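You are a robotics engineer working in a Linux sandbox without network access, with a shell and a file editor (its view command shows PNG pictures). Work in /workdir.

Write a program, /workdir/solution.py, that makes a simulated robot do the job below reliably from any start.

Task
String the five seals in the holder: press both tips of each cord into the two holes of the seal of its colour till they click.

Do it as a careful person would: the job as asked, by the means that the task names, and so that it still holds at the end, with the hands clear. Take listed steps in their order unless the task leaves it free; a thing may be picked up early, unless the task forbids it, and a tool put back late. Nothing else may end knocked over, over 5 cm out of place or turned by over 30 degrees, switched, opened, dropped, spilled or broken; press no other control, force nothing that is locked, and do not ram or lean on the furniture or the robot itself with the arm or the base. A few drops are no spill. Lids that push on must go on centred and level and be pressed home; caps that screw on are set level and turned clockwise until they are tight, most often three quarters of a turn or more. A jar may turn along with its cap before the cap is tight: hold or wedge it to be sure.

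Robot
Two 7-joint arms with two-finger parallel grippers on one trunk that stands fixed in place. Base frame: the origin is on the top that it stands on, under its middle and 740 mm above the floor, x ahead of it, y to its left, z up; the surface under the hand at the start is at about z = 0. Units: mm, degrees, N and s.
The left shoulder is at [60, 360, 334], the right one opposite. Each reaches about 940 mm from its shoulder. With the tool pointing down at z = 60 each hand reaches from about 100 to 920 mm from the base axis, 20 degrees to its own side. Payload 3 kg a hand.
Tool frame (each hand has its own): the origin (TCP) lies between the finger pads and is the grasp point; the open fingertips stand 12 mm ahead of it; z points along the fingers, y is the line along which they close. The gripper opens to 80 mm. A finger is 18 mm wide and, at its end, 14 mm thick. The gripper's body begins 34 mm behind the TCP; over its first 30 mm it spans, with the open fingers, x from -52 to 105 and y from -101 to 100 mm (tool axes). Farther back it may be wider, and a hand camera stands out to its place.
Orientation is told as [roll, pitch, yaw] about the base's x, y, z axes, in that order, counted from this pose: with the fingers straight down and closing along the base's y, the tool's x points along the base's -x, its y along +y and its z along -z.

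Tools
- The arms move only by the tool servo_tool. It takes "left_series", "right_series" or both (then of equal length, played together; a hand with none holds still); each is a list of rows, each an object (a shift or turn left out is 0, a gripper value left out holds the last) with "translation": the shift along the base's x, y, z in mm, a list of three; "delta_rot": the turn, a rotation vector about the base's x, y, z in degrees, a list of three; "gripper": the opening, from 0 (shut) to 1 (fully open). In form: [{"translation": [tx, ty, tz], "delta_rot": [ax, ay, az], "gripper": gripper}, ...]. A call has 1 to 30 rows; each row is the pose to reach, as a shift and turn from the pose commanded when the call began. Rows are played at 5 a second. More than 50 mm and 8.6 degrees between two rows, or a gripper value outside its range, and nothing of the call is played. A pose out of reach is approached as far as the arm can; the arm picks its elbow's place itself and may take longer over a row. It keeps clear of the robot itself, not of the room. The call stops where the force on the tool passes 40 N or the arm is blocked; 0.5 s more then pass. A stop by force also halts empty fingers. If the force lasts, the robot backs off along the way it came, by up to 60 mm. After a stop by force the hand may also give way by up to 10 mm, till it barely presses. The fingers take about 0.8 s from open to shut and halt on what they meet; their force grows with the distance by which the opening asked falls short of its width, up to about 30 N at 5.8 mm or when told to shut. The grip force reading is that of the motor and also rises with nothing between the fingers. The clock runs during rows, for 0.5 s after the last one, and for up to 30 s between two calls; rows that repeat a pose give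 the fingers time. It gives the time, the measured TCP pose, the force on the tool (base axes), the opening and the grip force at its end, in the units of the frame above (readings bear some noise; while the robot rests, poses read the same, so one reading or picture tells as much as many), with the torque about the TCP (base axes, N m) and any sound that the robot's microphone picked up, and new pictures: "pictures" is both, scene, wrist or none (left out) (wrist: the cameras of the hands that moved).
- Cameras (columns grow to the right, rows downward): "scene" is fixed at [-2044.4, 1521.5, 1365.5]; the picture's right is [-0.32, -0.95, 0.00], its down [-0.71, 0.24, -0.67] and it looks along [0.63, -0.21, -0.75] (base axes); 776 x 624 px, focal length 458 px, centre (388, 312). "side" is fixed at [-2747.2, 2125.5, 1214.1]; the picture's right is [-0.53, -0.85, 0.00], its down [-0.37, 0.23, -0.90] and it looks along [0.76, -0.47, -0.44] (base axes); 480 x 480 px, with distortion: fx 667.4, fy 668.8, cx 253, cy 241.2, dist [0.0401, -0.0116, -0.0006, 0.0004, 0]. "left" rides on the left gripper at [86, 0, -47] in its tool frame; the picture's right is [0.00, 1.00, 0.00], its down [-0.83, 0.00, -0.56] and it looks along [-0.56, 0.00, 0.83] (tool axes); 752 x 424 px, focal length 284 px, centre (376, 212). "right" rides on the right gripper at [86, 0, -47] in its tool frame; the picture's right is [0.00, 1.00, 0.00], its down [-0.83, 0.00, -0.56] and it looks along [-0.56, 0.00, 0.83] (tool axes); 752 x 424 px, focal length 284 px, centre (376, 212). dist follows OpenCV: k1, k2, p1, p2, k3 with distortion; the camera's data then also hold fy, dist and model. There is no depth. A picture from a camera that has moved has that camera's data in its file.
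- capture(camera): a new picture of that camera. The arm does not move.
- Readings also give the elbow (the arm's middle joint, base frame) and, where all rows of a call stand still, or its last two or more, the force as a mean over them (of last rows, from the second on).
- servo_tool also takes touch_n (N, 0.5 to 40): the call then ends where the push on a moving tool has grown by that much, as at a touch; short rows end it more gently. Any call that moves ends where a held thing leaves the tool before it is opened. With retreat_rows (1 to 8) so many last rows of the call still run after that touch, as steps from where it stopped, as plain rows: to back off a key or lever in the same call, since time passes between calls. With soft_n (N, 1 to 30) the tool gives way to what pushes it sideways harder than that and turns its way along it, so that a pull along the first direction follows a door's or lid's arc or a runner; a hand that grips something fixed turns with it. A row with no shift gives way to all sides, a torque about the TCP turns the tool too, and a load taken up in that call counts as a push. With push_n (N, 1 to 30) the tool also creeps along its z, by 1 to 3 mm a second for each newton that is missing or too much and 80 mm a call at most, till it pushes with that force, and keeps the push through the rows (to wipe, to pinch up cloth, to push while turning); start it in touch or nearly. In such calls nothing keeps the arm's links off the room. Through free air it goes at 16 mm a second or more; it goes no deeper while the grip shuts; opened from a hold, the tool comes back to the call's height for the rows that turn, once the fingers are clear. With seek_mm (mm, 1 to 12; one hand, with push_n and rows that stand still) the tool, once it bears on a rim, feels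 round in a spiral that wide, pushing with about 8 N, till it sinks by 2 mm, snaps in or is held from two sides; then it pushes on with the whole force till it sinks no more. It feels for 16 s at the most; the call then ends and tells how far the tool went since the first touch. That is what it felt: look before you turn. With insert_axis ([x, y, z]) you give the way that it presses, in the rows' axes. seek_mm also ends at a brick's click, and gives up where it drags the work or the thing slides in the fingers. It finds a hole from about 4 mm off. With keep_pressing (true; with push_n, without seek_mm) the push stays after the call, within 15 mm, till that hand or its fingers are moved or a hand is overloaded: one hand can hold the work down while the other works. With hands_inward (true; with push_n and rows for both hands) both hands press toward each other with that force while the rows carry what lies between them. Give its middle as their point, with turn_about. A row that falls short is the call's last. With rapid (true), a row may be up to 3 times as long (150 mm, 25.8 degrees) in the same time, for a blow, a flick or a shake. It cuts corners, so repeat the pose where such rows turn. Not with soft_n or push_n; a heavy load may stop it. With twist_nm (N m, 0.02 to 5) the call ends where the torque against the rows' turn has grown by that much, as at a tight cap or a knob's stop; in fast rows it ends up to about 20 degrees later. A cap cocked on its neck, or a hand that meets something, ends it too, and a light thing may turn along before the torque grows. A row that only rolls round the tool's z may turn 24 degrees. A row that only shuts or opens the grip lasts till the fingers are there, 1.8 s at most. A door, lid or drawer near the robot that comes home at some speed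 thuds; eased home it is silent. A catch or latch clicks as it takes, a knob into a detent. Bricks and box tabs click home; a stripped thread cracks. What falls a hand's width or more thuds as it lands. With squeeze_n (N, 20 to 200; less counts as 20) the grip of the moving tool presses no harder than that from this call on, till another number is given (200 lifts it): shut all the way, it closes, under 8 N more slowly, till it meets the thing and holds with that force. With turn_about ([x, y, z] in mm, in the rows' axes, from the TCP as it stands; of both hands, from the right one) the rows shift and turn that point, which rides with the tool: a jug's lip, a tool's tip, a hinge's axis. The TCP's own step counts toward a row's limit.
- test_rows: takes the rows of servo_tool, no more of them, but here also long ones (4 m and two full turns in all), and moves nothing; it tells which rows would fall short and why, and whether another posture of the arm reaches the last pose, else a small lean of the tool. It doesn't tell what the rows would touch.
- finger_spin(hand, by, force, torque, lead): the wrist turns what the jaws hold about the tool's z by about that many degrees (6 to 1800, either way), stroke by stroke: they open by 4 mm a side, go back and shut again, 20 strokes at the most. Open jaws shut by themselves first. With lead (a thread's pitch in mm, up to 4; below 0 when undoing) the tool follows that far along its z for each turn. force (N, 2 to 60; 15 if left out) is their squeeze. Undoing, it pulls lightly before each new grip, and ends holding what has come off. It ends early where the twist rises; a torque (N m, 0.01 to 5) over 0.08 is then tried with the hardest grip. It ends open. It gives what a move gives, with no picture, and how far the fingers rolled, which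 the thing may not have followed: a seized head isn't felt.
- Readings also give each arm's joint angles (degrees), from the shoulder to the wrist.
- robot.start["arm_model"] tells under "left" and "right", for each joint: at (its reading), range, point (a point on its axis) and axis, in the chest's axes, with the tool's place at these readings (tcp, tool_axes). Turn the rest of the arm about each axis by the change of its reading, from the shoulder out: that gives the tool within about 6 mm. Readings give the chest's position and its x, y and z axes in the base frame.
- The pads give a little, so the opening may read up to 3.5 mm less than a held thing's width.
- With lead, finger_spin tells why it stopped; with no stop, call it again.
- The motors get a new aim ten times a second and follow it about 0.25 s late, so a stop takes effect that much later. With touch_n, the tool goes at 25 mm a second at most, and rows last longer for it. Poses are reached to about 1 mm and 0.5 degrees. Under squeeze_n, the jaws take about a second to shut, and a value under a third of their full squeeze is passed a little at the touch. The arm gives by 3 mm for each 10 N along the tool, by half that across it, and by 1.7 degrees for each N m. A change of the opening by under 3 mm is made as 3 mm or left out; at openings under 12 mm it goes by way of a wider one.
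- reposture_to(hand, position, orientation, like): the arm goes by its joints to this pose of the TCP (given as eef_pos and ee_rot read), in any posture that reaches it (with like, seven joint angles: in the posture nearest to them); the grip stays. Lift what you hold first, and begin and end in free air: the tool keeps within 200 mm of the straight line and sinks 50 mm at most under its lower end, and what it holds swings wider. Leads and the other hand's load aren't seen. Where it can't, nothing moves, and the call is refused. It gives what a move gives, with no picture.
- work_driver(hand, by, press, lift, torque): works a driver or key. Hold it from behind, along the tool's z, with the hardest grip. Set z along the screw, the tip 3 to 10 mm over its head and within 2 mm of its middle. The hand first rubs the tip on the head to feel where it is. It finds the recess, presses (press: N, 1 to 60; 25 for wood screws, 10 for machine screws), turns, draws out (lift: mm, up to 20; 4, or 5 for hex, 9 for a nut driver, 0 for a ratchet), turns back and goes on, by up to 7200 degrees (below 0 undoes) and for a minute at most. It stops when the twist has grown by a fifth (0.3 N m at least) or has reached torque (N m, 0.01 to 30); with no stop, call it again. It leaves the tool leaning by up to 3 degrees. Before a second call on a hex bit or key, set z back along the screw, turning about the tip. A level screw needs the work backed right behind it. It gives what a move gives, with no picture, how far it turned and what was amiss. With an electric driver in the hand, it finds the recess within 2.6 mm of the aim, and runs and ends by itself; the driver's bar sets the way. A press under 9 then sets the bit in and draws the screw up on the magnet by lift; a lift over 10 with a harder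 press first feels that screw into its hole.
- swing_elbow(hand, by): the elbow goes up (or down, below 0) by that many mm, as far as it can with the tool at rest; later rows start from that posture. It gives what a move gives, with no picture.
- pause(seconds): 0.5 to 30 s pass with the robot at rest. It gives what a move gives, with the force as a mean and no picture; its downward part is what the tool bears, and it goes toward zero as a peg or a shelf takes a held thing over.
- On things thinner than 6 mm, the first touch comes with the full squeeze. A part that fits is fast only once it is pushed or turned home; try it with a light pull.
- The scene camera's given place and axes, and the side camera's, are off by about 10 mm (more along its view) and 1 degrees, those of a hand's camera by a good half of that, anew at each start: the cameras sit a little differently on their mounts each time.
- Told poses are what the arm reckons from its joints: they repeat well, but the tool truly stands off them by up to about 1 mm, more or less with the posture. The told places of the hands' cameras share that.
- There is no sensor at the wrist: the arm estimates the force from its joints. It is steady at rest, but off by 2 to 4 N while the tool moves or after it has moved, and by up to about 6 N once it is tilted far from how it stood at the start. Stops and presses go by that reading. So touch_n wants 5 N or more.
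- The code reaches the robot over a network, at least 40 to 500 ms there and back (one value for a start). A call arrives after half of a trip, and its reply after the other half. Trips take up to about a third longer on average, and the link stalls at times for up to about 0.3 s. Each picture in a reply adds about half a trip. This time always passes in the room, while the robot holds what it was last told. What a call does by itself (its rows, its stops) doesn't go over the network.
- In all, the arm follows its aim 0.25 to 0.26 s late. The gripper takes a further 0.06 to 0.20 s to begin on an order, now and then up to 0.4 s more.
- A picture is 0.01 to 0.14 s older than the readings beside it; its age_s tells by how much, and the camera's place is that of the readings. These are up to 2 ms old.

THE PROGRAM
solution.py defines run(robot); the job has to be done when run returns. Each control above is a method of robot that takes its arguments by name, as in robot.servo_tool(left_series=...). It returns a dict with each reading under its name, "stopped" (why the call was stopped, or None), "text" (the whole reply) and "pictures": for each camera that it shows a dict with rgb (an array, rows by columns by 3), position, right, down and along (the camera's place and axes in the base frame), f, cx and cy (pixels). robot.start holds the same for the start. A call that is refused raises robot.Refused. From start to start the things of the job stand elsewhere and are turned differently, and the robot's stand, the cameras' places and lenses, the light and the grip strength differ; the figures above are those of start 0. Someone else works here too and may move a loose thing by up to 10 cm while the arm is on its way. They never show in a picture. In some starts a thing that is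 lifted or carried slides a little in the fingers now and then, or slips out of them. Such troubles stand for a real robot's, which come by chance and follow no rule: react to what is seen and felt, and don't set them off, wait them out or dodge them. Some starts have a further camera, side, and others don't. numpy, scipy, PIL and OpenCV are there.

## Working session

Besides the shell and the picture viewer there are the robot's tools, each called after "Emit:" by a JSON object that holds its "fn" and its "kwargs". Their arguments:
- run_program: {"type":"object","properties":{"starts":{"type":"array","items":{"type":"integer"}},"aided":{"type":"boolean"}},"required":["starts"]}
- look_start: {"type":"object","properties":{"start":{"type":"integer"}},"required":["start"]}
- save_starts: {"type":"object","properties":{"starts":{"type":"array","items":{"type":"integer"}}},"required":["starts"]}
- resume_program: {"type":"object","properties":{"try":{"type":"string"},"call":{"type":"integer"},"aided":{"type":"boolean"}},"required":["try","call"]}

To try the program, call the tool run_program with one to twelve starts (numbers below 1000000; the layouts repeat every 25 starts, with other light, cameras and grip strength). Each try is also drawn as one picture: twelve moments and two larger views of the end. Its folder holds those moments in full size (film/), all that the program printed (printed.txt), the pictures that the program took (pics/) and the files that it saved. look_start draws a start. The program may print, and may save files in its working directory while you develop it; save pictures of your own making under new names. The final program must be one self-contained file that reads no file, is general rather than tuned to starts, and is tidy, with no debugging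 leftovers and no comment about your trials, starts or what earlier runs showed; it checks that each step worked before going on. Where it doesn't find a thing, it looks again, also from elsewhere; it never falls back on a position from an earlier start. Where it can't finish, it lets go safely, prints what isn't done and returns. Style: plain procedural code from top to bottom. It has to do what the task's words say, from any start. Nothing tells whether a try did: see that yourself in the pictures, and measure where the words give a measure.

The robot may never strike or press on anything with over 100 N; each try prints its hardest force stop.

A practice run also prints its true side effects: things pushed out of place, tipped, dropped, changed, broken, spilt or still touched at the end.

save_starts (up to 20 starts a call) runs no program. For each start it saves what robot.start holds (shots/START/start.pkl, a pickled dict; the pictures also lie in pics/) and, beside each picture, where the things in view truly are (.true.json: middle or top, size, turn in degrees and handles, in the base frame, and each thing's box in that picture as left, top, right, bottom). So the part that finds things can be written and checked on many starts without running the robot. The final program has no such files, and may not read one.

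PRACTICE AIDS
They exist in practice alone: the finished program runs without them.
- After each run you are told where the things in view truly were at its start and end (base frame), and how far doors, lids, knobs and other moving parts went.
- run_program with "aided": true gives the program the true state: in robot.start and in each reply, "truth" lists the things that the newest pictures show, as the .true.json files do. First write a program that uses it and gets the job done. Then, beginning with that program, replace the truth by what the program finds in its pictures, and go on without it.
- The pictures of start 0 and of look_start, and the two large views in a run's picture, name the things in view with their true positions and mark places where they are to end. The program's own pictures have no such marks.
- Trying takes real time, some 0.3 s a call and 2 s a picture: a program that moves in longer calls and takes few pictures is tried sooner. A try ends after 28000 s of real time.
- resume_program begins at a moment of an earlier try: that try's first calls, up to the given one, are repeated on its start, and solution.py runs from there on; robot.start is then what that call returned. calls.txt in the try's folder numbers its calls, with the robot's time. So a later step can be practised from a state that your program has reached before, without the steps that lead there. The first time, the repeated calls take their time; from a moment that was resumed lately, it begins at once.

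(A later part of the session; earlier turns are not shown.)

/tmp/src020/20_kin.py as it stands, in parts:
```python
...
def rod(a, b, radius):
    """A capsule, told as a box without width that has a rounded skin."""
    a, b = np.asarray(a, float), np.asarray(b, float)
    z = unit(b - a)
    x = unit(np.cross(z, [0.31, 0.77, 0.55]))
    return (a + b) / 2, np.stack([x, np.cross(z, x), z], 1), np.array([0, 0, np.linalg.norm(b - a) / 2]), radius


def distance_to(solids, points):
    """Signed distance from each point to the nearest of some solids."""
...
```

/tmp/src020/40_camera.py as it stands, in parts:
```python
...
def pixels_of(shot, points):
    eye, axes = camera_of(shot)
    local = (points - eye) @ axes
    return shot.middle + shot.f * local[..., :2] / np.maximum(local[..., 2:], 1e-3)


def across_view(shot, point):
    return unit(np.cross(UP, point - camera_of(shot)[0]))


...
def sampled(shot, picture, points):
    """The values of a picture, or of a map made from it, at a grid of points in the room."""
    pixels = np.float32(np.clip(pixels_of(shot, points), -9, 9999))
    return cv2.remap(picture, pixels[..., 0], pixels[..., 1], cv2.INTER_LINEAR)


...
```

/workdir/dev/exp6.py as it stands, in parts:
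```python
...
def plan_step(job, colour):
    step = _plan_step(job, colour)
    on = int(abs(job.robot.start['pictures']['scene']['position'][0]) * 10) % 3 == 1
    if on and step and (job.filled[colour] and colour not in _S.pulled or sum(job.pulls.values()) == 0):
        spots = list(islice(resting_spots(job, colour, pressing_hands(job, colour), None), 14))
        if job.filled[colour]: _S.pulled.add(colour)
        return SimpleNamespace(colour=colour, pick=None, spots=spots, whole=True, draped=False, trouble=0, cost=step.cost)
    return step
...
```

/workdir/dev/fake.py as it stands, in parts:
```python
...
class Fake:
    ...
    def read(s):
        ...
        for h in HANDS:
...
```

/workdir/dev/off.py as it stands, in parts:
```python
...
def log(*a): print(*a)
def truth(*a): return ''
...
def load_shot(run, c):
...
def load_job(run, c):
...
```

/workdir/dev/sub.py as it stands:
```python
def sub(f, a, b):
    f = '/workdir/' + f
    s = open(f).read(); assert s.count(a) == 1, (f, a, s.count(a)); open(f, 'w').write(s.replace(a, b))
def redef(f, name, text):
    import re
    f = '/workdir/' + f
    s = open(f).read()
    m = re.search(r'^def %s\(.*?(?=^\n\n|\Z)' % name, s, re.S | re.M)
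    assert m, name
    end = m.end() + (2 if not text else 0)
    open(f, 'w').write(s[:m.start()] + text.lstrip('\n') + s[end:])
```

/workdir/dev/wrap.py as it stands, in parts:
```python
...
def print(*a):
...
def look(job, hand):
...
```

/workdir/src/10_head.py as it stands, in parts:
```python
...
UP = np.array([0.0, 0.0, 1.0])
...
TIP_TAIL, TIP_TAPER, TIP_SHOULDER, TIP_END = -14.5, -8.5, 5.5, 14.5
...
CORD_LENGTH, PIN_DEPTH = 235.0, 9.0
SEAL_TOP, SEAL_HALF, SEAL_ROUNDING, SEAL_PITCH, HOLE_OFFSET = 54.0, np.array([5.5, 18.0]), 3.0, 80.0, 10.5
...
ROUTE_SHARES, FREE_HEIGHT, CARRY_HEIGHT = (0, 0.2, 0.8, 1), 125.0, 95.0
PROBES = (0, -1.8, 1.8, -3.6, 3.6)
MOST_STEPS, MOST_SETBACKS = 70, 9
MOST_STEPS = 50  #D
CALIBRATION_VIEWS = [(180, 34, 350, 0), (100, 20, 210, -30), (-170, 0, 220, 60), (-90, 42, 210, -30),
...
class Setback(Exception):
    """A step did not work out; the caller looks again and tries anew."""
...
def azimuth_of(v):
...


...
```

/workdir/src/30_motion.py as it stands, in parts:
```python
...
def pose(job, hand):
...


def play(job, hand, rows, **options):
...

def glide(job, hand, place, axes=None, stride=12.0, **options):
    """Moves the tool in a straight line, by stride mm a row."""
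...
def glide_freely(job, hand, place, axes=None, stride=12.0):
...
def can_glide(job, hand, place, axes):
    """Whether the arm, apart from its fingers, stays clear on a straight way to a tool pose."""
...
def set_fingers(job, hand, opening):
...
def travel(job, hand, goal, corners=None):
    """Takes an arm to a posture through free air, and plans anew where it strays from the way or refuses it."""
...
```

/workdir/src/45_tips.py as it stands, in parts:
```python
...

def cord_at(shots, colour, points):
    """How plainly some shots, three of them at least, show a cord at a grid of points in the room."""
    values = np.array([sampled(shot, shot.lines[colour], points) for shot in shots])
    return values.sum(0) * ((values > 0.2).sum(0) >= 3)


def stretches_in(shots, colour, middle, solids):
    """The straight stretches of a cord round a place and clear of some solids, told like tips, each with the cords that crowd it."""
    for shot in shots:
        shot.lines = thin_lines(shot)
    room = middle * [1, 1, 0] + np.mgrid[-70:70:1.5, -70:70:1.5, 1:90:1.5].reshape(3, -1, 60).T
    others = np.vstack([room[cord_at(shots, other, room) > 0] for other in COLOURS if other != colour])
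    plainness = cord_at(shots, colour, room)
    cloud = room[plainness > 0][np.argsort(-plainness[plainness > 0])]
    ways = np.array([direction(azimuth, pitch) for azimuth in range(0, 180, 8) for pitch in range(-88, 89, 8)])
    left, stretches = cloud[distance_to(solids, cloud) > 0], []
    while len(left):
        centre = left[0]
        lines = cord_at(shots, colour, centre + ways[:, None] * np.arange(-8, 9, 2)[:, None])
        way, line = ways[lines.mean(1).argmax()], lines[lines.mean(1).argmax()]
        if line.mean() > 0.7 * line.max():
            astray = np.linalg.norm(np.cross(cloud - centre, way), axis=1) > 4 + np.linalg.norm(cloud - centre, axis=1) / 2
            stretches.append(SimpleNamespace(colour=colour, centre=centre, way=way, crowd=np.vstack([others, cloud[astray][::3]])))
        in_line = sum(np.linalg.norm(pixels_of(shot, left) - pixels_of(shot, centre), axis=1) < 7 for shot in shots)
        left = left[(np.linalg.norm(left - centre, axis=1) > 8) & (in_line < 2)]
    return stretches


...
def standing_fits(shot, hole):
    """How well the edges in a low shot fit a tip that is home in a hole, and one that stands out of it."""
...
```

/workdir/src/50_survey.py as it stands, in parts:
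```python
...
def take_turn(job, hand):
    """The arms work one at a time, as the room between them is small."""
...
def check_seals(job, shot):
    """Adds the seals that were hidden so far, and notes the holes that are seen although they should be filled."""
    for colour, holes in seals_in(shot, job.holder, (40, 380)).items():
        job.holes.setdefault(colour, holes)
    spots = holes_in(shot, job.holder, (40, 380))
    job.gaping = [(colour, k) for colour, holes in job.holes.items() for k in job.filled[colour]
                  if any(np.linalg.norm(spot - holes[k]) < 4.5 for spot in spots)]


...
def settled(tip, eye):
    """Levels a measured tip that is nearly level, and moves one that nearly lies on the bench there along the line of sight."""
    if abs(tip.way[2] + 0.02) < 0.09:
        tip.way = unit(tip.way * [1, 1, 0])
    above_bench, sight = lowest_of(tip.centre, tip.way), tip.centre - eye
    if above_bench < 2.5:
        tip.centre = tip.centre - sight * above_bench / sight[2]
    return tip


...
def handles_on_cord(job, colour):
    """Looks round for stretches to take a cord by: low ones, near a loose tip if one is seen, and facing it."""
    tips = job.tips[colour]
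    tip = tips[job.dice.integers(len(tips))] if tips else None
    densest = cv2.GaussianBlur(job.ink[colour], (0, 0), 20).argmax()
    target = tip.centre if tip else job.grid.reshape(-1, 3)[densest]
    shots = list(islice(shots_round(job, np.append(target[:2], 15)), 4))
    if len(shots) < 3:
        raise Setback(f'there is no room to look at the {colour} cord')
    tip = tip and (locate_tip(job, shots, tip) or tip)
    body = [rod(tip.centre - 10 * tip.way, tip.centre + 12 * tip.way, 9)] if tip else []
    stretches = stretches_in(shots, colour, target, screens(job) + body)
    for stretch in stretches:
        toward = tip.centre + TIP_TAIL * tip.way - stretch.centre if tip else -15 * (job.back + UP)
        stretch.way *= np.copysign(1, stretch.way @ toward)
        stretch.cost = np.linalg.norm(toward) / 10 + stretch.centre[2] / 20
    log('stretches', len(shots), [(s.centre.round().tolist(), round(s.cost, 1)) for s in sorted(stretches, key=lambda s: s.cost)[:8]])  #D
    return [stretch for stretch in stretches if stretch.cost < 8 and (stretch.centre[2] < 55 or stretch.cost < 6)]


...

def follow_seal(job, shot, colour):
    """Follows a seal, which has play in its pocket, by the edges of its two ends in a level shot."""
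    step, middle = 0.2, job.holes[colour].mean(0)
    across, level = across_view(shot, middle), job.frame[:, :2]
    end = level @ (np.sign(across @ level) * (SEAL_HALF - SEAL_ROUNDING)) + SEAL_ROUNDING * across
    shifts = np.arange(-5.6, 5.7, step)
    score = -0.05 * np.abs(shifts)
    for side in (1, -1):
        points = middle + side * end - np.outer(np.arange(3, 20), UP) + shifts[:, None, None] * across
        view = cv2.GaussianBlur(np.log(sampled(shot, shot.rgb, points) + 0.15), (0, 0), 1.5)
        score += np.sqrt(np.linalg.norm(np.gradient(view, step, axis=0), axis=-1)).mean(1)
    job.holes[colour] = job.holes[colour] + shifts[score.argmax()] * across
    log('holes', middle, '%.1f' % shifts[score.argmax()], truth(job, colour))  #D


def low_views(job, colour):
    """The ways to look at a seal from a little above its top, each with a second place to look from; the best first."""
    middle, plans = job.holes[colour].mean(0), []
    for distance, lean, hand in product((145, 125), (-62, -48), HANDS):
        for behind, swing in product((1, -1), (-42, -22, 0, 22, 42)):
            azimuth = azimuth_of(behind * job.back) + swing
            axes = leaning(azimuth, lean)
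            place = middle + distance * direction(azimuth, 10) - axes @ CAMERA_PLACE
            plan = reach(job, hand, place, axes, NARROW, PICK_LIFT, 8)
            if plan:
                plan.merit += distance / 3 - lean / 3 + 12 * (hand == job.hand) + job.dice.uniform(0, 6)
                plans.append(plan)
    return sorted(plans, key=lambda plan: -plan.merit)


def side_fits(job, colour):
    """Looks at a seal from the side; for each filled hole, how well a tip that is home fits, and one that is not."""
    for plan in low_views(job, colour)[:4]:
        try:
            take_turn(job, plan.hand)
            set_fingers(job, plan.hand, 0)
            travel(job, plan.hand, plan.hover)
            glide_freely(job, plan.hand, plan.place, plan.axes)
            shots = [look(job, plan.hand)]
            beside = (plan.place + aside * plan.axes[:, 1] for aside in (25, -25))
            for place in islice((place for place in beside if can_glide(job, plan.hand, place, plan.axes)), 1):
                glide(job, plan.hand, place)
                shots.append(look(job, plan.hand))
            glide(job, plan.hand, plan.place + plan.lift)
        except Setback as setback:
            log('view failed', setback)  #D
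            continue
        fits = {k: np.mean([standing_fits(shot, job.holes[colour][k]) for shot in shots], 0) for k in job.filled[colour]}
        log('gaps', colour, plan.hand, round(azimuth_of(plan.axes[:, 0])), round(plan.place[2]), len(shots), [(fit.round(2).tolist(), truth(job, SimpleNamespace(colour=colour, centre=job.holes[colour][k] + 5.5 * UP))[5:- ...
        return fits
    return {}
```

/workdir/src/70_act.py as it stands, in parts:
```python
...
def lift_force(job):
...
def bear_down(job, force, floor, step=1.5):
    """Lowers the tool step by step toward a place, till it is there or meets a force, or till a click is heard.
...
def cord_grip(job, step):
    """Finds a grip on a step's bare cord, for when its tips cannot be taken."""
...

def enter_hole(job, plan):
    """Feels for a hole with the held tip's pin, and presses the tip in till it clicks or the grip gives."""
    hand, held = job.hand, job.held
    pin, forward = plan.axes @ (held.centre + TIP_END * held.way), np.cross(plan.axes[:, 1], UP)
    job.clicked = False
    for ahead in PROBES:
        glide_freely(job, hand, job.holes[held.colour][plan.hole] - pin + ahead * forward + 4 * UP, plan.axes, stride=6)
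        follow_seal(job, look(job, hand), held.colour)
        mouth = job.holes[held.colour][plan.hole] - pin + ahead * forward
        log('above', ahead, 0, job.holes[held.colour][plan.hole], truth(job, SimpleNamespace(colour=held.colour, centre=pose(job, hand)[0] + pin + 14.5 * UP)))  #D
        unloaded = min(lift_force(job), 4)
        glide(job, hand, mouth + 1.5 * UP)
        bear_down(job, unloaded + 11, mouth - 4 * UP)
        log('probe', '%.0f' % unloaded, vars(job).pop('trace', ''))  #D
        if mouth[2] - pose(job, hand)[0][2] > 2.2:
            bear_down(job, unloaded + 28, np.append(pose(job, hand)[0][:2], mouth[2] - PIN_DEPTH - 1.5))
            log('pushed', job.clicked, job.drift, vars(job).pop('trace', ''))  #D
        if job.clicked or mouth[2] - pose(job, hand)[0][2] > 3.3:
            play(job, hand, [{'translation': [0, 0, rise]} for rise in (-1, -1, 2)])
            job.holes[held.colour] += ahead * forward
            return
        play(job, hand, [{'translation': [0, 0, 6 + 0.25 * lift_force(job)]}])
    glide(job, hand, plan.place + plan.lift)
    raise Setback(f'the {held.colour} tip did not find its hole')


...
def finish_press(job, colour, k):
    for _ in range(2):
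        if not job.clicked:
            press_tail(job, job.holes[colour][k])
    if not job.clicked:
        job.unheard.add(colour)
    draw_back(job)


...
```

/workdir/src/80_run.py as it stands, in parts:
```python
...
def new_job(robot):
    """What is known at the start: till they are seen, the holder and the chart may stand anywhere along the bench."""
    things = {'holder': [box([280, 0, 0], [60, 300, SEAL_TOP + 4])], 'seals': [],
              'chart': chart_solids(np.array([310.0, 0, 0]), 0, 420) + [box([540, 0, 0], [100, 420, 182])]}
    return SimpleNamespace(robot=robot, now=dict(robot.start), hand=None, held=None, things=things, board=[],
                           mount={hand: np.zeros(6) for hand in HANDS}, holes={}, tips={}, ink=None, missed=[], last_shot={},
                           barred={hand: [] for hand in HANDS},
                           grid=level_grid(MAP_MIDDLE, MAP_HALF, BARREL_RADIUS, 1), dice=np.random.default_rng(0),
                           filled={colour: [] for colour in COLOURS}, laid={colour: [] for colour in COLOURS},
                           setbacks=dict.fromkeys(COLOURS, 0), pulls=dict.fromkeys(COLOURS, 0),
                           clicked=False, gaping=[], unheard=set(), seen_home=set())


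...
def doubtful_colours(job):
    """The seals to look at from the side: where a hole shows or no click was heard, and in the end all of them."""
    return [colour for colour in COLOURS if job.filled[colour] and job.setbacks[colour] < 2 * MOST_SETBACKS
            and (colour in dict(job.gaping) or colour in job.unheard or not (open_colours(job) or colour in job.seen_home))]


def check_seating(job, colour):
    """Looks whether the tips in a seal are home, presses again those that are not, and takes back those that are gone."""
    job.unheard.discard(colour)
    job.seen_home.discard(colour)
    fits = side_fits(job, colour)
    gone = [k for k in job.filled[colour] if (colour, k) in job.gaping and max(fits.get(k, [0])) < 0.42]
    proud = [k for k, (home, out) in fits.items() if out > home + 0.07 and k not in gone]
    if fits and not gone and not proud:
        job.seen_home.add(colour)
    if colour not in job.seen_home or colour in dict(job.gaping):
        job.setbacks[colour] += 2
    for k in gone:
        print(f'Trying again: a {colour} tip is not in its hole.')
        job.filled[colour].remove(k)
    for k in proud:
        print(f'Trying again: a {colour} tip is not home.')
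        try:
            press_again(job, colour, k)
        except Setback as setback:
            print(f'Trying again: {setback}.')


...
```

View /tmp/v.png

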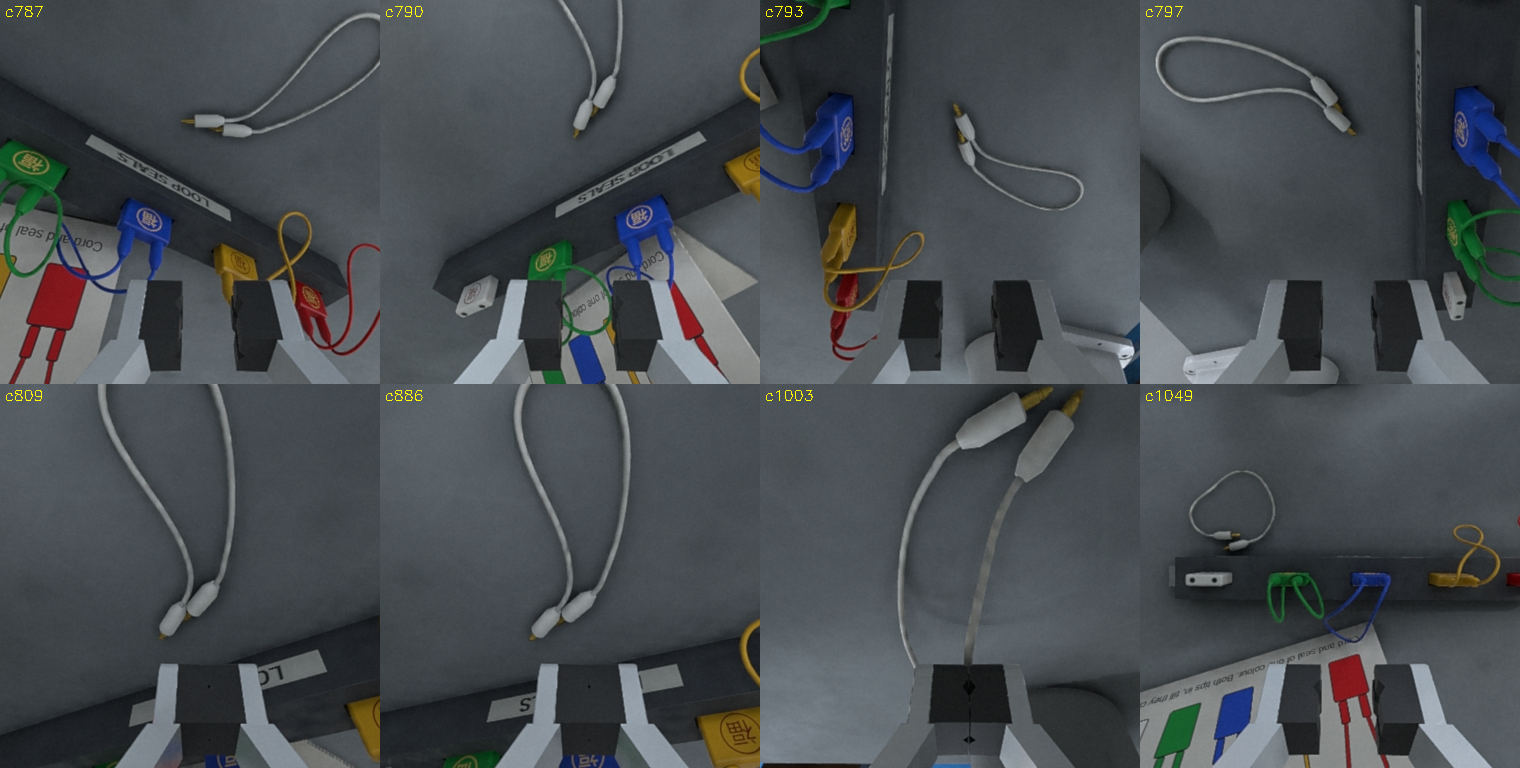

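```bash
cd /workdir && cat > /tmp/e6.py <<'EOF'
exec(open('/workdir/dev/sub.py').read())
H, T, S, P, A, R = ('src/%s.py' % n for n in ('10_head', '45_tips', '50_survey', '60_plan', '70_act', '80_run'))
redef(T, 'cord_at', '''def cord_at(shots, colour, points):
    """How plainly some shots, all but one of them and three at least, show a cord at a grid of points in the room."""
    values = np.array([sampled(shot, shot.lines[colour], points) for shot in shots])
    return values.sum(0) * ((values > 0.2).sum(0) >= max(len(shots) - 1, 3))
''')
sub(T, '''    left, stretches = cloud[distance_to(solids, cloud) > 0], []
    while len(left):
        centre = left[0]
''', '''    pixels = np.array([pixels_of(shot, cloud) for shot in shots])
    left, explained, stretches = distance_to(solids, cloud) > 0, False, []
    while left.any():
        centre = cloud[left.argmax()]
''')
sub(T, '''        in_line = sum(np.linalg.norm(pixels_of(shot, left) - pixels_of(shot, centre), axis=1) < 7 for shot in shots)
        left = left[(np.linalg.norm(left - centre, axis=1) > 8) & (in_line < 2)]
''', '''        explained |= np.linalg.norm(pixels - pixels[:, [left.argmax()]], axis=2) < 7
        left &= (np.linalg.norm(cloud - centre, axis=1) > 7) & (explained.sum(0) < 2)
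''')
sub(T, "cloud[astray][::3]", "cloud[astray][::5]")
sub(S, "np.append(target[:2], 15)), 4))", "np.append(target[:2], 15)), 5))")
sub(S, '''    body = [rod(tip.centre - 10 * tip.way, tip.centre + 12 * tip.way, 9)] if tip else []
''', '''    body = [rod(tip.centre + TIP_TAIL * tip.way, tip.centre + TIP_SHOULDER * tip.way, 14)] if tip else []
''')
sub(S, "    if above_bench < 2.5:", "    if above_bench < 5:")
redef(S, 'follow_seal', '''def seal_shift(job, shot, colour):
    """How far aside a seal, which has play in its pocket, stands in a level shot, by the edges of its two ends."""
    step, middle = 0.2, job.holes[colour].mean(0)
    across, level = across_view(shot, middle), job.frame[:, :2]
    end = level @ (np.sign(across @ level) * (SEAL_HALF - SEAL_ROUNDING)) + SEAL_ROUNDING * across
    shifts = np.arange(-3.4, 3.5, step)
    score = -0.05 * shifts ** 2 - (np.abs(shifts) > 2.5)
    for side in (1, -1):
        points = middle + side * end - np.outer(np.arange(3, 20), UP) + shifts[:, None, None] * across
        view = cv2.GaussianBlur(np.log(sampled(shot, shot.rgb, points) + 0.15), (0, 0), 1.5)
        score += np.sqrt(np.linalg.norm(np.gradient(view, step, axis=0), axis=-1)).mean(1)
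    log('holes', middle, '%.1f' % shifts[score.argmax()], truth(job, colour))  #D
    return shifts[score.argmax()] * across
''')
redef(S, 'side_fits', '''def low_shots(job, plan):
    """Shots from a plan's place and from beside it, so that a cord does not hide the same thing in both."""
    take_turn(job, plan.hand)
    set_fingers(job, plan.hand, 0)
    travel(job, plan.hand, plan.hover)
    glide_freely(job, plan.hand, plan.place, plan.axes)
    shots = [look(job, plan.hand)]
    beside = (plan.place + aside * plan.axes[:, 1] for aside in (25, -25))
    for place in islice((place for place in beside if can_glide(job, plan.hand, place, plan.axes)), 1):
        glide(job, plan.hand, place)
        shots.append(look(job, plan.hand))
    glide(job, plan.hand, plan.place + plan.lift)
    return shots


def side_fits(job, colour):
    """For each filled hole of a seal, how well a tip that is home fits, and one that is not; in doubt, from more sides."""
    shots, sides, fits = [], [], {}
    for plan in low_views(job, colour):
        if len(sides) < 3 and all(plan.axes[:, 1] @ side < 0.97 for side in sides):
            sides.append(plan.axes[:, 1])
            with suppress(Setback):
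                shots += low_shots(job, plan)
                fits = {k: np.mean([standing_fits(shot, job.holes[colour][k]) for shot in shots], 0) for k in job.filled[colour]}
                log('gaps', colour, plan.hand, round(azimuth_of(plan.axes[:, 0])), round(plan.place[2]), len(shots), [(fit.round(2).tolist(), truth(job, SimpleNamespace(colour=colour, centre=job.holes[colour][k] + 5.5 * UP))[5:-18]) for k, fit in fits.items()])  #D
                if all(max(home, out) > TIP_FIT and abs(out - home - PROUD_LEAD) > 0.08 for home, out in fits.values()):
                    break
    return fits
''')
sub(S, '"""The ways to look at a seal from a little above its top, each with a second place to look from; the best first."""', '"""The ways to look at a seal from a little above its top, the best first."""')
sub(H, "PROBES = (0, -1.8, 1.8, -3.6, 3.6)\n", "PROBES = (0, -1.8, 1.8, -3.6, 3.6)\nTIP_FIT, PROUD_LEAD = 0.42, 0.04\n")
redef(A, 'enter_hole', '''def sinks_in(job, mouth):
    """Lowers the held tip from a little over a tool place, and presses it in till it clicks or the grip gives.

    A pin in its hole goes on sinking as the force grows; one that stands beside the hole does not."""
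    unloaded = min(lift_force(job), 4)
    glide(job, job.hand, mouth + 1.5 * UP)
    depths = []
    for force in (5.5, 13):
        bear_down(job, unloaded + force, mouth - 4 * UP)
        depths.append(mouth[2] - pose(job, job.hand)[0][2])
    log('probe', '%.0f' % unloaded, vars(job).pop('trace', ''))  #D
    if depths[1] > min(depths[0] + 0.8, 2.2):
        bear_down(job, unloaded + 28, np.append(pose(job, job.hand)[0][:2], mouth[2] - PIN_DEPTH - 1.5))
        log('pushed', job.clicked, job.drift, vars(job).pop('trace', ''))  #D
    return job.clicked or mouth[2] - pose(job, job.hand)[0][2] > min(depths[0] + 2.5, 3.3)


def enter_hole(job, plan):
    """Feels for a hole with the held tip's pin, nearer and farther than it seems to lie, and presses the tip into it."""
    hand, held = job.hand, job.held
    pin, forward = plan.axes @ (held.centre + TIP_END * held.way), np.cross(plan.axes[:, 1], UP)
    mouth = job.holes[held.colour][plan.hole] - pin
    job.clicked = False
    for ahead in PROBES:
        glide_freely(job, hand, mouth + ahead * forward + 4 * UP, plan.axes, stride=6)
        aside = seal_shift(job, look(job, hand), held.colour)
        log('above', ahead, 0, job.holes[held.colour][plan.hole] + aside, truth(job, SimpleNamespace(colour=held.colour, centre=pose(job, hand)[0] + pin + 14.5 * UP)))  #D
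        if sinks_in(job, mouth + ahead * forward + aside):
            play(job, hand, [{'translation': [0, 0, rise]} for rise in (-1, -1, 2)])
            job.holes[held.colour] = job.holes[held.colour] + ahead * forward / 2 + aside
            return
        play(job, hand, [{'translation': [0, 0, 6 + 0.25 * lift_force(job)]}])
    glide(job, hand, plan.place + plan.lift)
    raise Setback(f'the {held.colour} tip did not find its hole')
''')
sub(A, '''    if not job.clicked:
        job.unheard.add(colour)
''', '''    if not job.clicked:
        job.unheard.add((colour, k))
''')
sub(R, "colour in dict(job.gaping) or colour in job.unheard or", "colour in dict(job.gaping | job.unheard) or")
sub(R, "gaping=[]", "gaping=set()")
sub(S, '''    job.gaping = [(colour, k) for colour, holes in job.holes.items() for k in job.filled[colour]
                  if any(np.linalg.norm(spot - holes[k]) < 4.5 for spot in spots)]''', '''    job.gaping = {(colour, k) for colour, holes in job.holes.items() for k in job.filled[colour]
                  if any(np.linalg.norm(spot - holes[k]) < 4.5 for spot in spots)}''')
sub(R, '''    job.unheard.discard(colour)
    job.seen_home.discard(colour)
    fits = side_fits(job, colour)
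    gone = [k for k in job.filled[colour] if (colour, k) in job.gaping and max(fits.get(k, [0])) < 0.42]
    proud = [k for k, (home, out) in fits.items() if out > home + 0.07 and k not in gone]
''', '''    fits = side_fits(job, colour)
    gone = [k for k, fit in fits.items() if max(fit) < (1 if (colour, k) in job.gaping | job.unheard else 0.7) * TIP_FIT]
    proud = [k for k, (home, out) in fits.items() if out > home + PROUD_LEAD and k not in gone]
    job.unheard -= {(colour, k) for k in fits}
    job.seen_home.discard(colour)
''')
EOF
python3 /tmp/e6.py && cat > /tmp/a5.py <<'EOF'
exec(open('/workdir/dev/off.py').read())
for run, c, colour, cs in (('021_start0', 784, 'white', (787, 790, 793, 797)), ('021_start0', 784, 'white', (784, 787, 790, 793, 797)), ('020_start21', 951, 'gold', (964, 968, 1002, 1037))):
    job = load_job(run, c)
    shots = [load_shot(run, k) for k in cs]
    def shots_round(job, target): return iter(shots)
    step = plan_step(job, colour)
    try: plan = cord_grip(job, step)
    except Setback as e: print(e); plan = None
EOF
python3 /tmp/a5.py | cut -c1-330; grep -h -A1 "pinch" runs/021_start{2,4,6,7,16}/log.txt | grep -c gripped; for s in 2 4 6 7 16; do grep "STEP\|survey\| lay " runs/021_start$s/log.txt | grep -B1 -A2 "pull" | grep -v "^--\|STEP" | sed 's/^ *[0-9]* c[0-9]* //; s/survey . //; s/True False//' | cut -c1-45 | paste - - - | head -6; done
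```

```text
fit [199.4  28.2   3.4] -54 0 
stretches 4 [([179.0, 50.0, 6.0], 1.8), ([173.0, 53.0, 2.0], 2.3), ([166.0, 55.0, 2.0], 3.0), ([178.0, 70.0, 1.0], 3.3), ([157.0, 56.0, 2.0], 3.9), ([172.0, 73.0, 4.0], 4.0), ([166.0, 77.0, 2.0], 4.6), ([143.0, 58.0, 1.0], 5.1)]
pinch right [165.9  54.9   2.5] [ 1.  -0.2 -0. ] (25, 180, 0) 7.3
fit [199.   28.1   4.1] -53 -3 
stretches 5 [([179.0, 50.0, 6.0], 1.8), ([173.0, 53.0, 2.0], 2.3), ([182.0, 65.0, 4.0], 2.9), ([166.0, 55.0, 2.0], 3.0), ([157.0, 56.0, 2.0], 3.9), ([172.0, 73.0, 4.0], 4.0), ([166.0, 77.0, 2.0], 4.6), ([143.0, 58.0, 1.0], 5.1)]
pinch right [156.9  56.4   2.5] [ 1.  -0.1 -0. ] (0, 180, 0) 5.9
fit [242.7 142.5   7. ] -94 -7 
stretches 4 [([245.0, 170.0, 14.0], 2.2), ([242.0, 164.0, 19.0], 2.4), ([239.0, 134.0, 18.0], 3.5), ([248.0, 171.0, 26.0], 3.8), ([251.0, 166.0, 34.0], 4.7), ([252.0, 160.0, 43.0], 5.9), ([272.0, 192.0, 28.0], 6.3), ([252.0, 156.0, 49.0], 6.8)]
pinch right [252.5 156.   49. ] [-0.2  0.7 -0.6] (25, 180, 0) 8.4
31
re(216,-130,-10)(207,-168,-10) go(187,116,-30	lay [131.5  50.7   4. ] -180 0.7 	go(110,32,-130)(185,153,-90)
go(116,24,-149)	lay [148.7  47.8   4. ] 163 1.4 	go(129,51,170)
re(131,130,180)	lay [163.3  69.2   4. ] -169 0.7 	re(149,46,-109)
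gr(119,-80,130)	lay [ 173.  -191.9    4. ] -157 3.9 	gr
wh(129,-179,-149)	wh(130,-180,-149)	bl(141,-16,130)
lay [ 160.5 -113.1    4. ] -158 1.0 	bl(145,-128,-140)	
re(181,-140,0)(185,-102,0) go(192,169,0)(192,	lay [131.1  20.    4. ] 155 1.4 	go(142,121,180)(102,9,-149)
go(130,128,180)	lay [149.5  38.2   4. ] -170 1.2 	go(129,34,-170)
re(131,172,180)	lay [149.5 154.9   4. ] 173 2.4 	re(131,135,-130)
gr(131,-99,180)	lay [ 150.4 -100.7    4. ] 180 2.3 	gr(130,-71,110)
wh(116,-129,180)	lay [ 158.2 -120.1    4. ] 152 3.3 	wh(120,-139,-140)
bl(130,-11,180)	lay [161.9   9.1   4. ] 165 0.8 	bl(180,18,-130)
re(173,-137,29)(152,-104,29) go(125,127,-30)(	lay [119.1 -80.6   4. ] -180 2.6 	bl(327,-240,-40)(352,-207,-40)
bl(128,-112,-149)	lay [164.  -13.5   4. ] 176 3.7 	bl(169,-7,10)
go(118,109,180)	lay [158.8 118.5   4. ] 152 1.5 	go(140,127,150)
re(118,109,180)	lay [149.5 168.7   4. ] 167 2.8 	re(133,192,119)
gr(168,-132,-160)	lay [ 172.4 -150.7    4. ] -153 1.1 	gr(185,-154,-160)
wh(134,-170,-160)	lay [ 159.2 -121.8    4. ] 152 1.3 	wh(138,-111,150)
re(199,-172,40)(175,-141,40) go(128,125,-19)(	lay [132.2 -39.8   4. ] -180 0.9 	go(161,128,119)(108,-39,180)
go(131,0,180)	lay [150.  -19.2   4. ] -166 1.3 	go(124,0,-160)
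re(131,167,180)	re(129,170,160)	bl(119,-34,180)
lay [159.4 -11.7   4. ] 152 3.3 	bl(137,1,150)	wh(116,-190,-149)
wh(125,-180,160)	gr(134,-121,180)	lay [ 176.6 -170.8    4. ] -168 1.0 
gr(152,-174,-170)		
re(129,-113,-10)(119,-157,-10) go(154,136,29)	lay [132.1 -49.9   4. ] -180 1.0 	go(161,90,130)(136,-58,160)
go(136,-58,170)	lay [170.9  67.9   4. ] 150 1.2 	go(134,-60,180)
re(133,96,180)	lay [159.3 141.7   4. ] 155 1.2 	re(135,151,160)
gr(132,-199,-170)	lay [168.2 -76.1   4. ] 144 1.5 	gr(148,-56,110)
wh(126,-194,-149)	lay [ 159.2 -171.     4. ] 152 3.3 	wh(138,-162,150)
bl(127,-65,180)	lay [162.8 -42.    4. ] 165 0.8 	bl(201,-45,180)
```

```bash
cd /workdir && cat dev/build.sh && wc -l src/*.py && cat src/10_head.py src/80_run.py
```

```text
#!/bin/bash
cd /workdir
if [ "$1" = final ]; then cat src/*.py | grep -v '#D$' > solution.py; else cat src/*.py dev/wrap.py $@ > solution.py; fi
python3 -m py_compile solution.py && wc -l solution.py
  104 src/10_head.py
  200 src/20_kin.py
  218 src/30_motion.py
  137 src/40_camera.py
  240 src/45_tips.py
  266 src/50_survey.py
  220 src/60_plan.py
  330 src/70_act.py
  125 src/80_run.py
 1840 total
"""Strings five loop seals: both tips of each cord go into the seal of its colour.

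A tip lies on the bench but goes in upright.  So it is taken with the hand leaning
one way and pressed home with the hand leaning the other way.  A tip that cannot be
taken like that is first laid down where it can.  Units are mm, degrees and N.
"""
from contextlib import suppress
from itertools import islice, product
from types import SimpleNamespace

import cv2
import numpy as np
from scipy.optimize import least_squares
from scipy.spatial.transform import Rotation

HANDS = ('right', 'left')
SIDE = {'left': 1, 'right': -1}
OTHER = {'left': 'right', 'right': 'left'}
COLOURS = ('red', 'gold', 'blue', 'green', 'white')
UP = np.array([0.0, 0.0, 1.0])

# The arms.
LIMITS = np.array([[-164, 164], [-99, 99], [-164, 164], [38, 174], [-164, 164], [-33, 179], [-209, 119]], float)
UPPER_ARM, FOREARM, ELBOW_OFFSET, WRIST_OFFSET, WRIST_TO_TCP = 316.0, 384.0, 82.5, 88.0, 207.0
FINGERS_DOWN = np.diag([-1.0, 1.0, -1.0])
CAMERA_PLACE, CAMERA_GAZE = np.array([86.0, 0.0, -47.0]), np.array([-0.45, 0.0, 0.89])
CAMERA_AXES = np.array([[0.0, -0.8269, -0.5623], [1.0, 0.0, 0.0], [0.0, -0.5623, 0.8269]])
MOUNT_SPREAD = np.array([5, 5, 5, 0.7, 0.7, 0.7, 0.4])
FINGER_OUTLINE = [[(10, -1, 13.5), (10, 15, 13.5), (10, -1, -7), (10, 16, -7)],
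                  [(12, 6, -4), (12, 17, -4), (13, 12, -40), (13, 36, -40), (13, 31, -18)]]
PARKED = np.array([40.0, -8.0, -58.0, 138.0, 0.0, 45.0, -20.0])
READY = np.array([55.0, -10.0, 0.0, 135.0, 0.0, 55.0, -45.0])

# The things of the job.  Places along a tip count from its middle toward the pin.
BARREL_RADIUS, PIN_RADIUS, CORD_RADIUS = 4.0, 1.8, 1.2
TIP_TAIL, TIP_TAPER, TIP_SHOULDER, TIP_END = -14.5, -8.5, 5.5, 14.5
TINTS = {'red': (0.69, 0.15, 0.16), 'gold': (0.53, 0.37, 0.10), 'blue': (0.16, 0.26, 0.58),
         'green': (0.17, 0.57, 0.26), 'white': (0.35, 0.33, 0.32)}
BARREL_PROFILE = [(TIP_TAIL, 1.8), (TIP_TAPER, BARREL_RADIUS), (TIP_SHOULDER, BARREL_RADIUS)]
PIN_PROFILE = [(TIP_SHOULDER, PIN_RADIUS), (11.5, PIN_RADIUS), (TIP_END, 0.7)]
# A lying tip's pattern: places along and across it, each with a weight for its colour and one for brass.
TIP_MARKS = ([(t, s, 1 / 15, 0) for t in (-9, -6, -3, 0, 3) for s in (-2.5, 0, 2.5)]
             + [(t, k * s, -0.1, 0) for t, s in ((-17, 6), (-12, 6.5), (-6, 7.5), (1, 7.5), (8.5, 4.5), (13, 4.5)) for k in (1, -1)]
             + [(t, 0, 0, 0.7 / 3) for t in (8, 10, 12)] + [(-15, 0, 0.15, 0)]
             + [(t, s, 0, -0.15) for t, s in ((18, 0), (20, 0), (17, 3.5), (17, -3.5), (10, 5), (10, -5))])
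CORD_LENGTH, PIN_DEPTH = 235.0, 9.0
SEAL_TOP, SEAL_HALF, SEAL_ROUNDING, SEAL_PITCH, HOLE_OFFSET = 54.0, np.array([5.5, 18.0]), 3.0, 80.0, 10.5
HOLDER_HALF = (23.0, 200.0, 15.0)
CHART_WIDTH, CHART_HEIGHT, CHART_LEAN = 300.0, 205.0, 30.0
MAP_MIDDLE, MAP_HALF = np.array([220.0, 0.0]), np.array([260.0, 380.0])

# How the work is done.
NARROW, WIDE = 15.0, 40.0
PRESS_GRIP = SimpleNamespace(lean=45, flip=0, skew=0, at=-7.3, opening=NARROW, bare=False)
CARRY_GRIPS = [SimpleNamespace(lean=lean, flip=flip, skew=skew, at=-2.0, opening=NARROW + 0.2 * abs(skew), bare=False)
               for lean in (0, 20, 40, -15, -30) for flip in (0, 180) for skew in (0, 25, -25, 45, -45)]
CORD_GRIPS = [SimpleNamespace(lean=lean, flip=flip, skew=skew, at=0.0, opening=NARROW + 0.3 * abs(skew), bare=True)
              for lean in (0, 25, -25) for flip in (0, 180) for skew in (0, 30, -30, 55, -55)]
PICK_LIFT, PRESS_LIFT = 45.0 * UP, 62.0 * UP
SLACK_SPAN = 170.0
ROUTE_SHARES, FREE_HEIGHT, CARRY_HEIGHT = (0, 0.2, 0.8, 1), 125.0, 95.0
PROBES = (0, -1.8, 1.8, -3.6, 3.6)
TIP_FIT, PROUD_LEAD = 0.42, 0.04
MOST_STEPS, MOST_SETBACKS = 70, 9
MOST_STEPS = 50  #D
CALIBRATION_VIEWS = [(180, 34, 350, 0), (100, 20, 210, -30), (-170, 0, 220, 60), (-90, 42, 210, -30),
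                     (-130, 25, 260, 0), (135, 25, 260, 0), (180, 20, 300, 0)]
ROUND_VIEWS = [(turn, lean) for lean in (0, 27, 50) for turn in (35, -35, 100, -100, 160, -160, 0, 68, -68, 130, -130)]
SURVEY_VIEWS = [(-70, 0, 180, 34, 340), (30, 0, 180, 40, 330), (-100, -130, -150, 30, 240), (-100, 130, 150, 30, 240)]


class Setback(Exception):
    """A step did not work out; the caller looks again and tries anew."""


# ---------------------------------------------------------------- geometry

def unit(v):
    v = np.asarray(v, float)
    return v / np.maximum(np.linalg.norm(v, axis=-1, keepdims=True), 1e-9)


def rot(vector):
    return Rotation.from_rotvec(np.radians(vector)).as_matrix()


def rotvec(matrix):
    return np.degrees(Rotation.from_matrix(matrix).as_rotvec())


def heading(azimuth):
    a = np.radians(azimuth)
    return np.stack([np.cos(a), np.sin(a), 0 * a], -1)


def azimuth_of(v):
    return np.degrees(np.arctan2(v[1], v[0]))


def leaning(azimuth, lean):
    """Tool axes with the camera on the side of azimuth and the fingers leaning toward it."""
    return rot([0, 0, azimuth + 180.0]) @ rot([0, lean, 0]) @ FINGERS_DOWN


# ---------------------------------------------------------------- the job

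def new_job(robot):
    """What is known at the start: till they are seen, the holder and the chart may stand anywhere along the bench."""
    things = {'holder': [box([280, 0, 0], [60, 300, SEAL_TOP + 4])], 'seals': [],
              'chart': chart_solids(np.array([310.0, 0, 0]), 0, 420) + [box([540, 0, 0], [100, 420, 182])]}
    return SimpleNamespace(robot=robot, now=dict(robot.start), hand=None, held=None, things=things, board=[],
                           mount={hand: np.zeros(6) for hand in HANDS}, holes={}, tips={}, ink=None, missed=[], last_shot={},
                           barred={hand: [] for hand in HANDS},
                           grid=level_grid(MAP_MIDDLE, MAP_HALF, BARREL_RADIUS, 1), dice=np.random.default_rng(0),
                           filled={colour: [] for colour in COLOURS}, laid={colour: [] for colour in COLOURS},
                           setbacks=dict.fromkeys(COLOURS, 0), pulls=dict.fromkeys(COLOURS, 0),
                           clicked=False, gaping=set(), unheard=set(), seen_home=set())


def open_colours(job):
    return [colour for colour in COLOURS if colour in job.holes and len(job.filled[colour]) < 2 and job.setbacks[colour] < MOST_SETBACKS]


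def choose_step(job, colours, current):
    """Stays with the cord in hand as long as that goes well; else takes the one that is easiest to do."""
    steps = [plan_step(job, current)] if current in colours else []
    if not steps or not steps[0] or steps[0].trouble > 12:
        steps += [plan_step(job, colour) for colour in colours if colour != current]
    steps = [step for step in steps if step]
    if len(steps) > 1: log('choices', [(step.colour, round(step.cost, 1)) for step in steps])  #D
    return min(steps, key=lambda step: step.cost + 3 * job.setbacks[step.colour], default=None)


def do_step(job, step):
    """Carries a step out, or leaves things safe for another try; tells whether it worked."""
    attempts = [(step.pick.tip.centre, step.pick.grip)] if step.pick else []
    try:
        pick_up(job, measured_grip(job, step) if step.pick else cord_grip(job, step))
        if step.spots:
            lay_down(job, step.spots, step.whole, step.draped)
        else:
            press_home(job)
        return True
    except Setback as setback:
        print(f'Trying again: {setback}.')
        job.setbacks[step.colour] += 1
        job.missed += attempts
        recover(job)
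        return False


def doubtful_colours(job):
    """The seals to look at from the side: where a hole shows or no click was heard, and in the end all of them."""
    return [colour for colour in COLOURS if job.filled[colour] and job.setbacks[colour] < 2 * MOST_SETBACKS
            and (colour in dict(job.gaping | job.unheard) or not (open_colours(job) or colour in job.seen_home))]


def check_seating(job, colour):
    """Looks whether the tips in a seal are home, presses again those that are not, and takes back those that are gone."""
    fits = side_fits(job, colour)
    gone = [k for k, fit in fits.items() if max(fit) < (1 if (colour, k) in job.gaping | job.unheard else 0.7) * TIP_FIT]
    proud = [k for k, (home, out) in fits.items() if out > home + PROUD_LEAD and k not in gone]
    job.unheard -= {(colour, k) for k in fits}
    job.seen_home.discard(colour)
    if fits and not gone and not proud:
        job.seen_home.add(colour)
    if colour not in job.seen_home or colour in dict(job.gaping):
        job.setbacks[colour] += 2
    for k in gone:
        print(f'Trying again: a {colour} tip is not in its hole.')
        job.filled[colour].remove(k)
    for k in proud:
        print(f'Trying again: a {colour} tip is not home.')
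        try:
            press_again(job, colour, k)
        except Setback as setback:
            print(f'Trying again: {setback}.')


def string_seals(job):
    current, at_a_loss = None, 0
    for _ in range(MOST_STEPS):
        survey(job, [current] if current in open_colours(job) else open_colours(job))
        doubtful = doubtful_colours(job)
        for colour in doubtful:
            check_seating(job, colour)
        if doubtful:
            continue
        if not open_colours(job):
            return
        step = choose_step(job, open_colours(job), current)
        if step:
            current, at_a_loss = step.colour, 0
            log('STEP', current, 'pull' if not step.pick else 'move' if step.spots else 'press', *([step.pick.hand, step.pick.tip.centre, tuple(vars(step.pick.grip).values())[:3]] if step.pick else []), round(step.trouble, 1))  #D
            if not do_step(job, step) and job.setbacks[current] % 3 == 0:
                current = None
        elif at_a_loss < 2:
            current, at_a_loss = None, at_a_loss + 1
            take_turn(job, OTHER[job.hand])
        else:
            raise Setback('no loose tip can be taken')


def clear_hands(job):
    for hand in HANDS:
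        try:
            set_fingers(job, hand, WIDE)
            park(job, hand)
        except Setback as setback:
            print(f'The {hand} arm stays where it is: {setback}.')


def report(job):
    undone = [f'{2 - len(job.filled[colour])} {colour} tip(s) not in the seal' for colour in COLOURS if len(job.filled[colour]) < 2]
    undone += [f'{colour} tips not seen to be home' for colour in COLOURS if len(job.filled[colour]) == 2 and colour not in job.seen_home]
    print('Not done: ' + '; '.join(undone) + '.' if undone else 'All five seals are strung.')


def run(robot):
    job = new_job(robot)
    try:
        for hand in reversed(HANDS):
            shots = calibrate(job, hand)
        place_chart(job, shots[::2])
        string_seals(job)
    except Setback as setback:
        print(f'Giving up: {setback}.')
    clear_hands(job)
    report(job)
```

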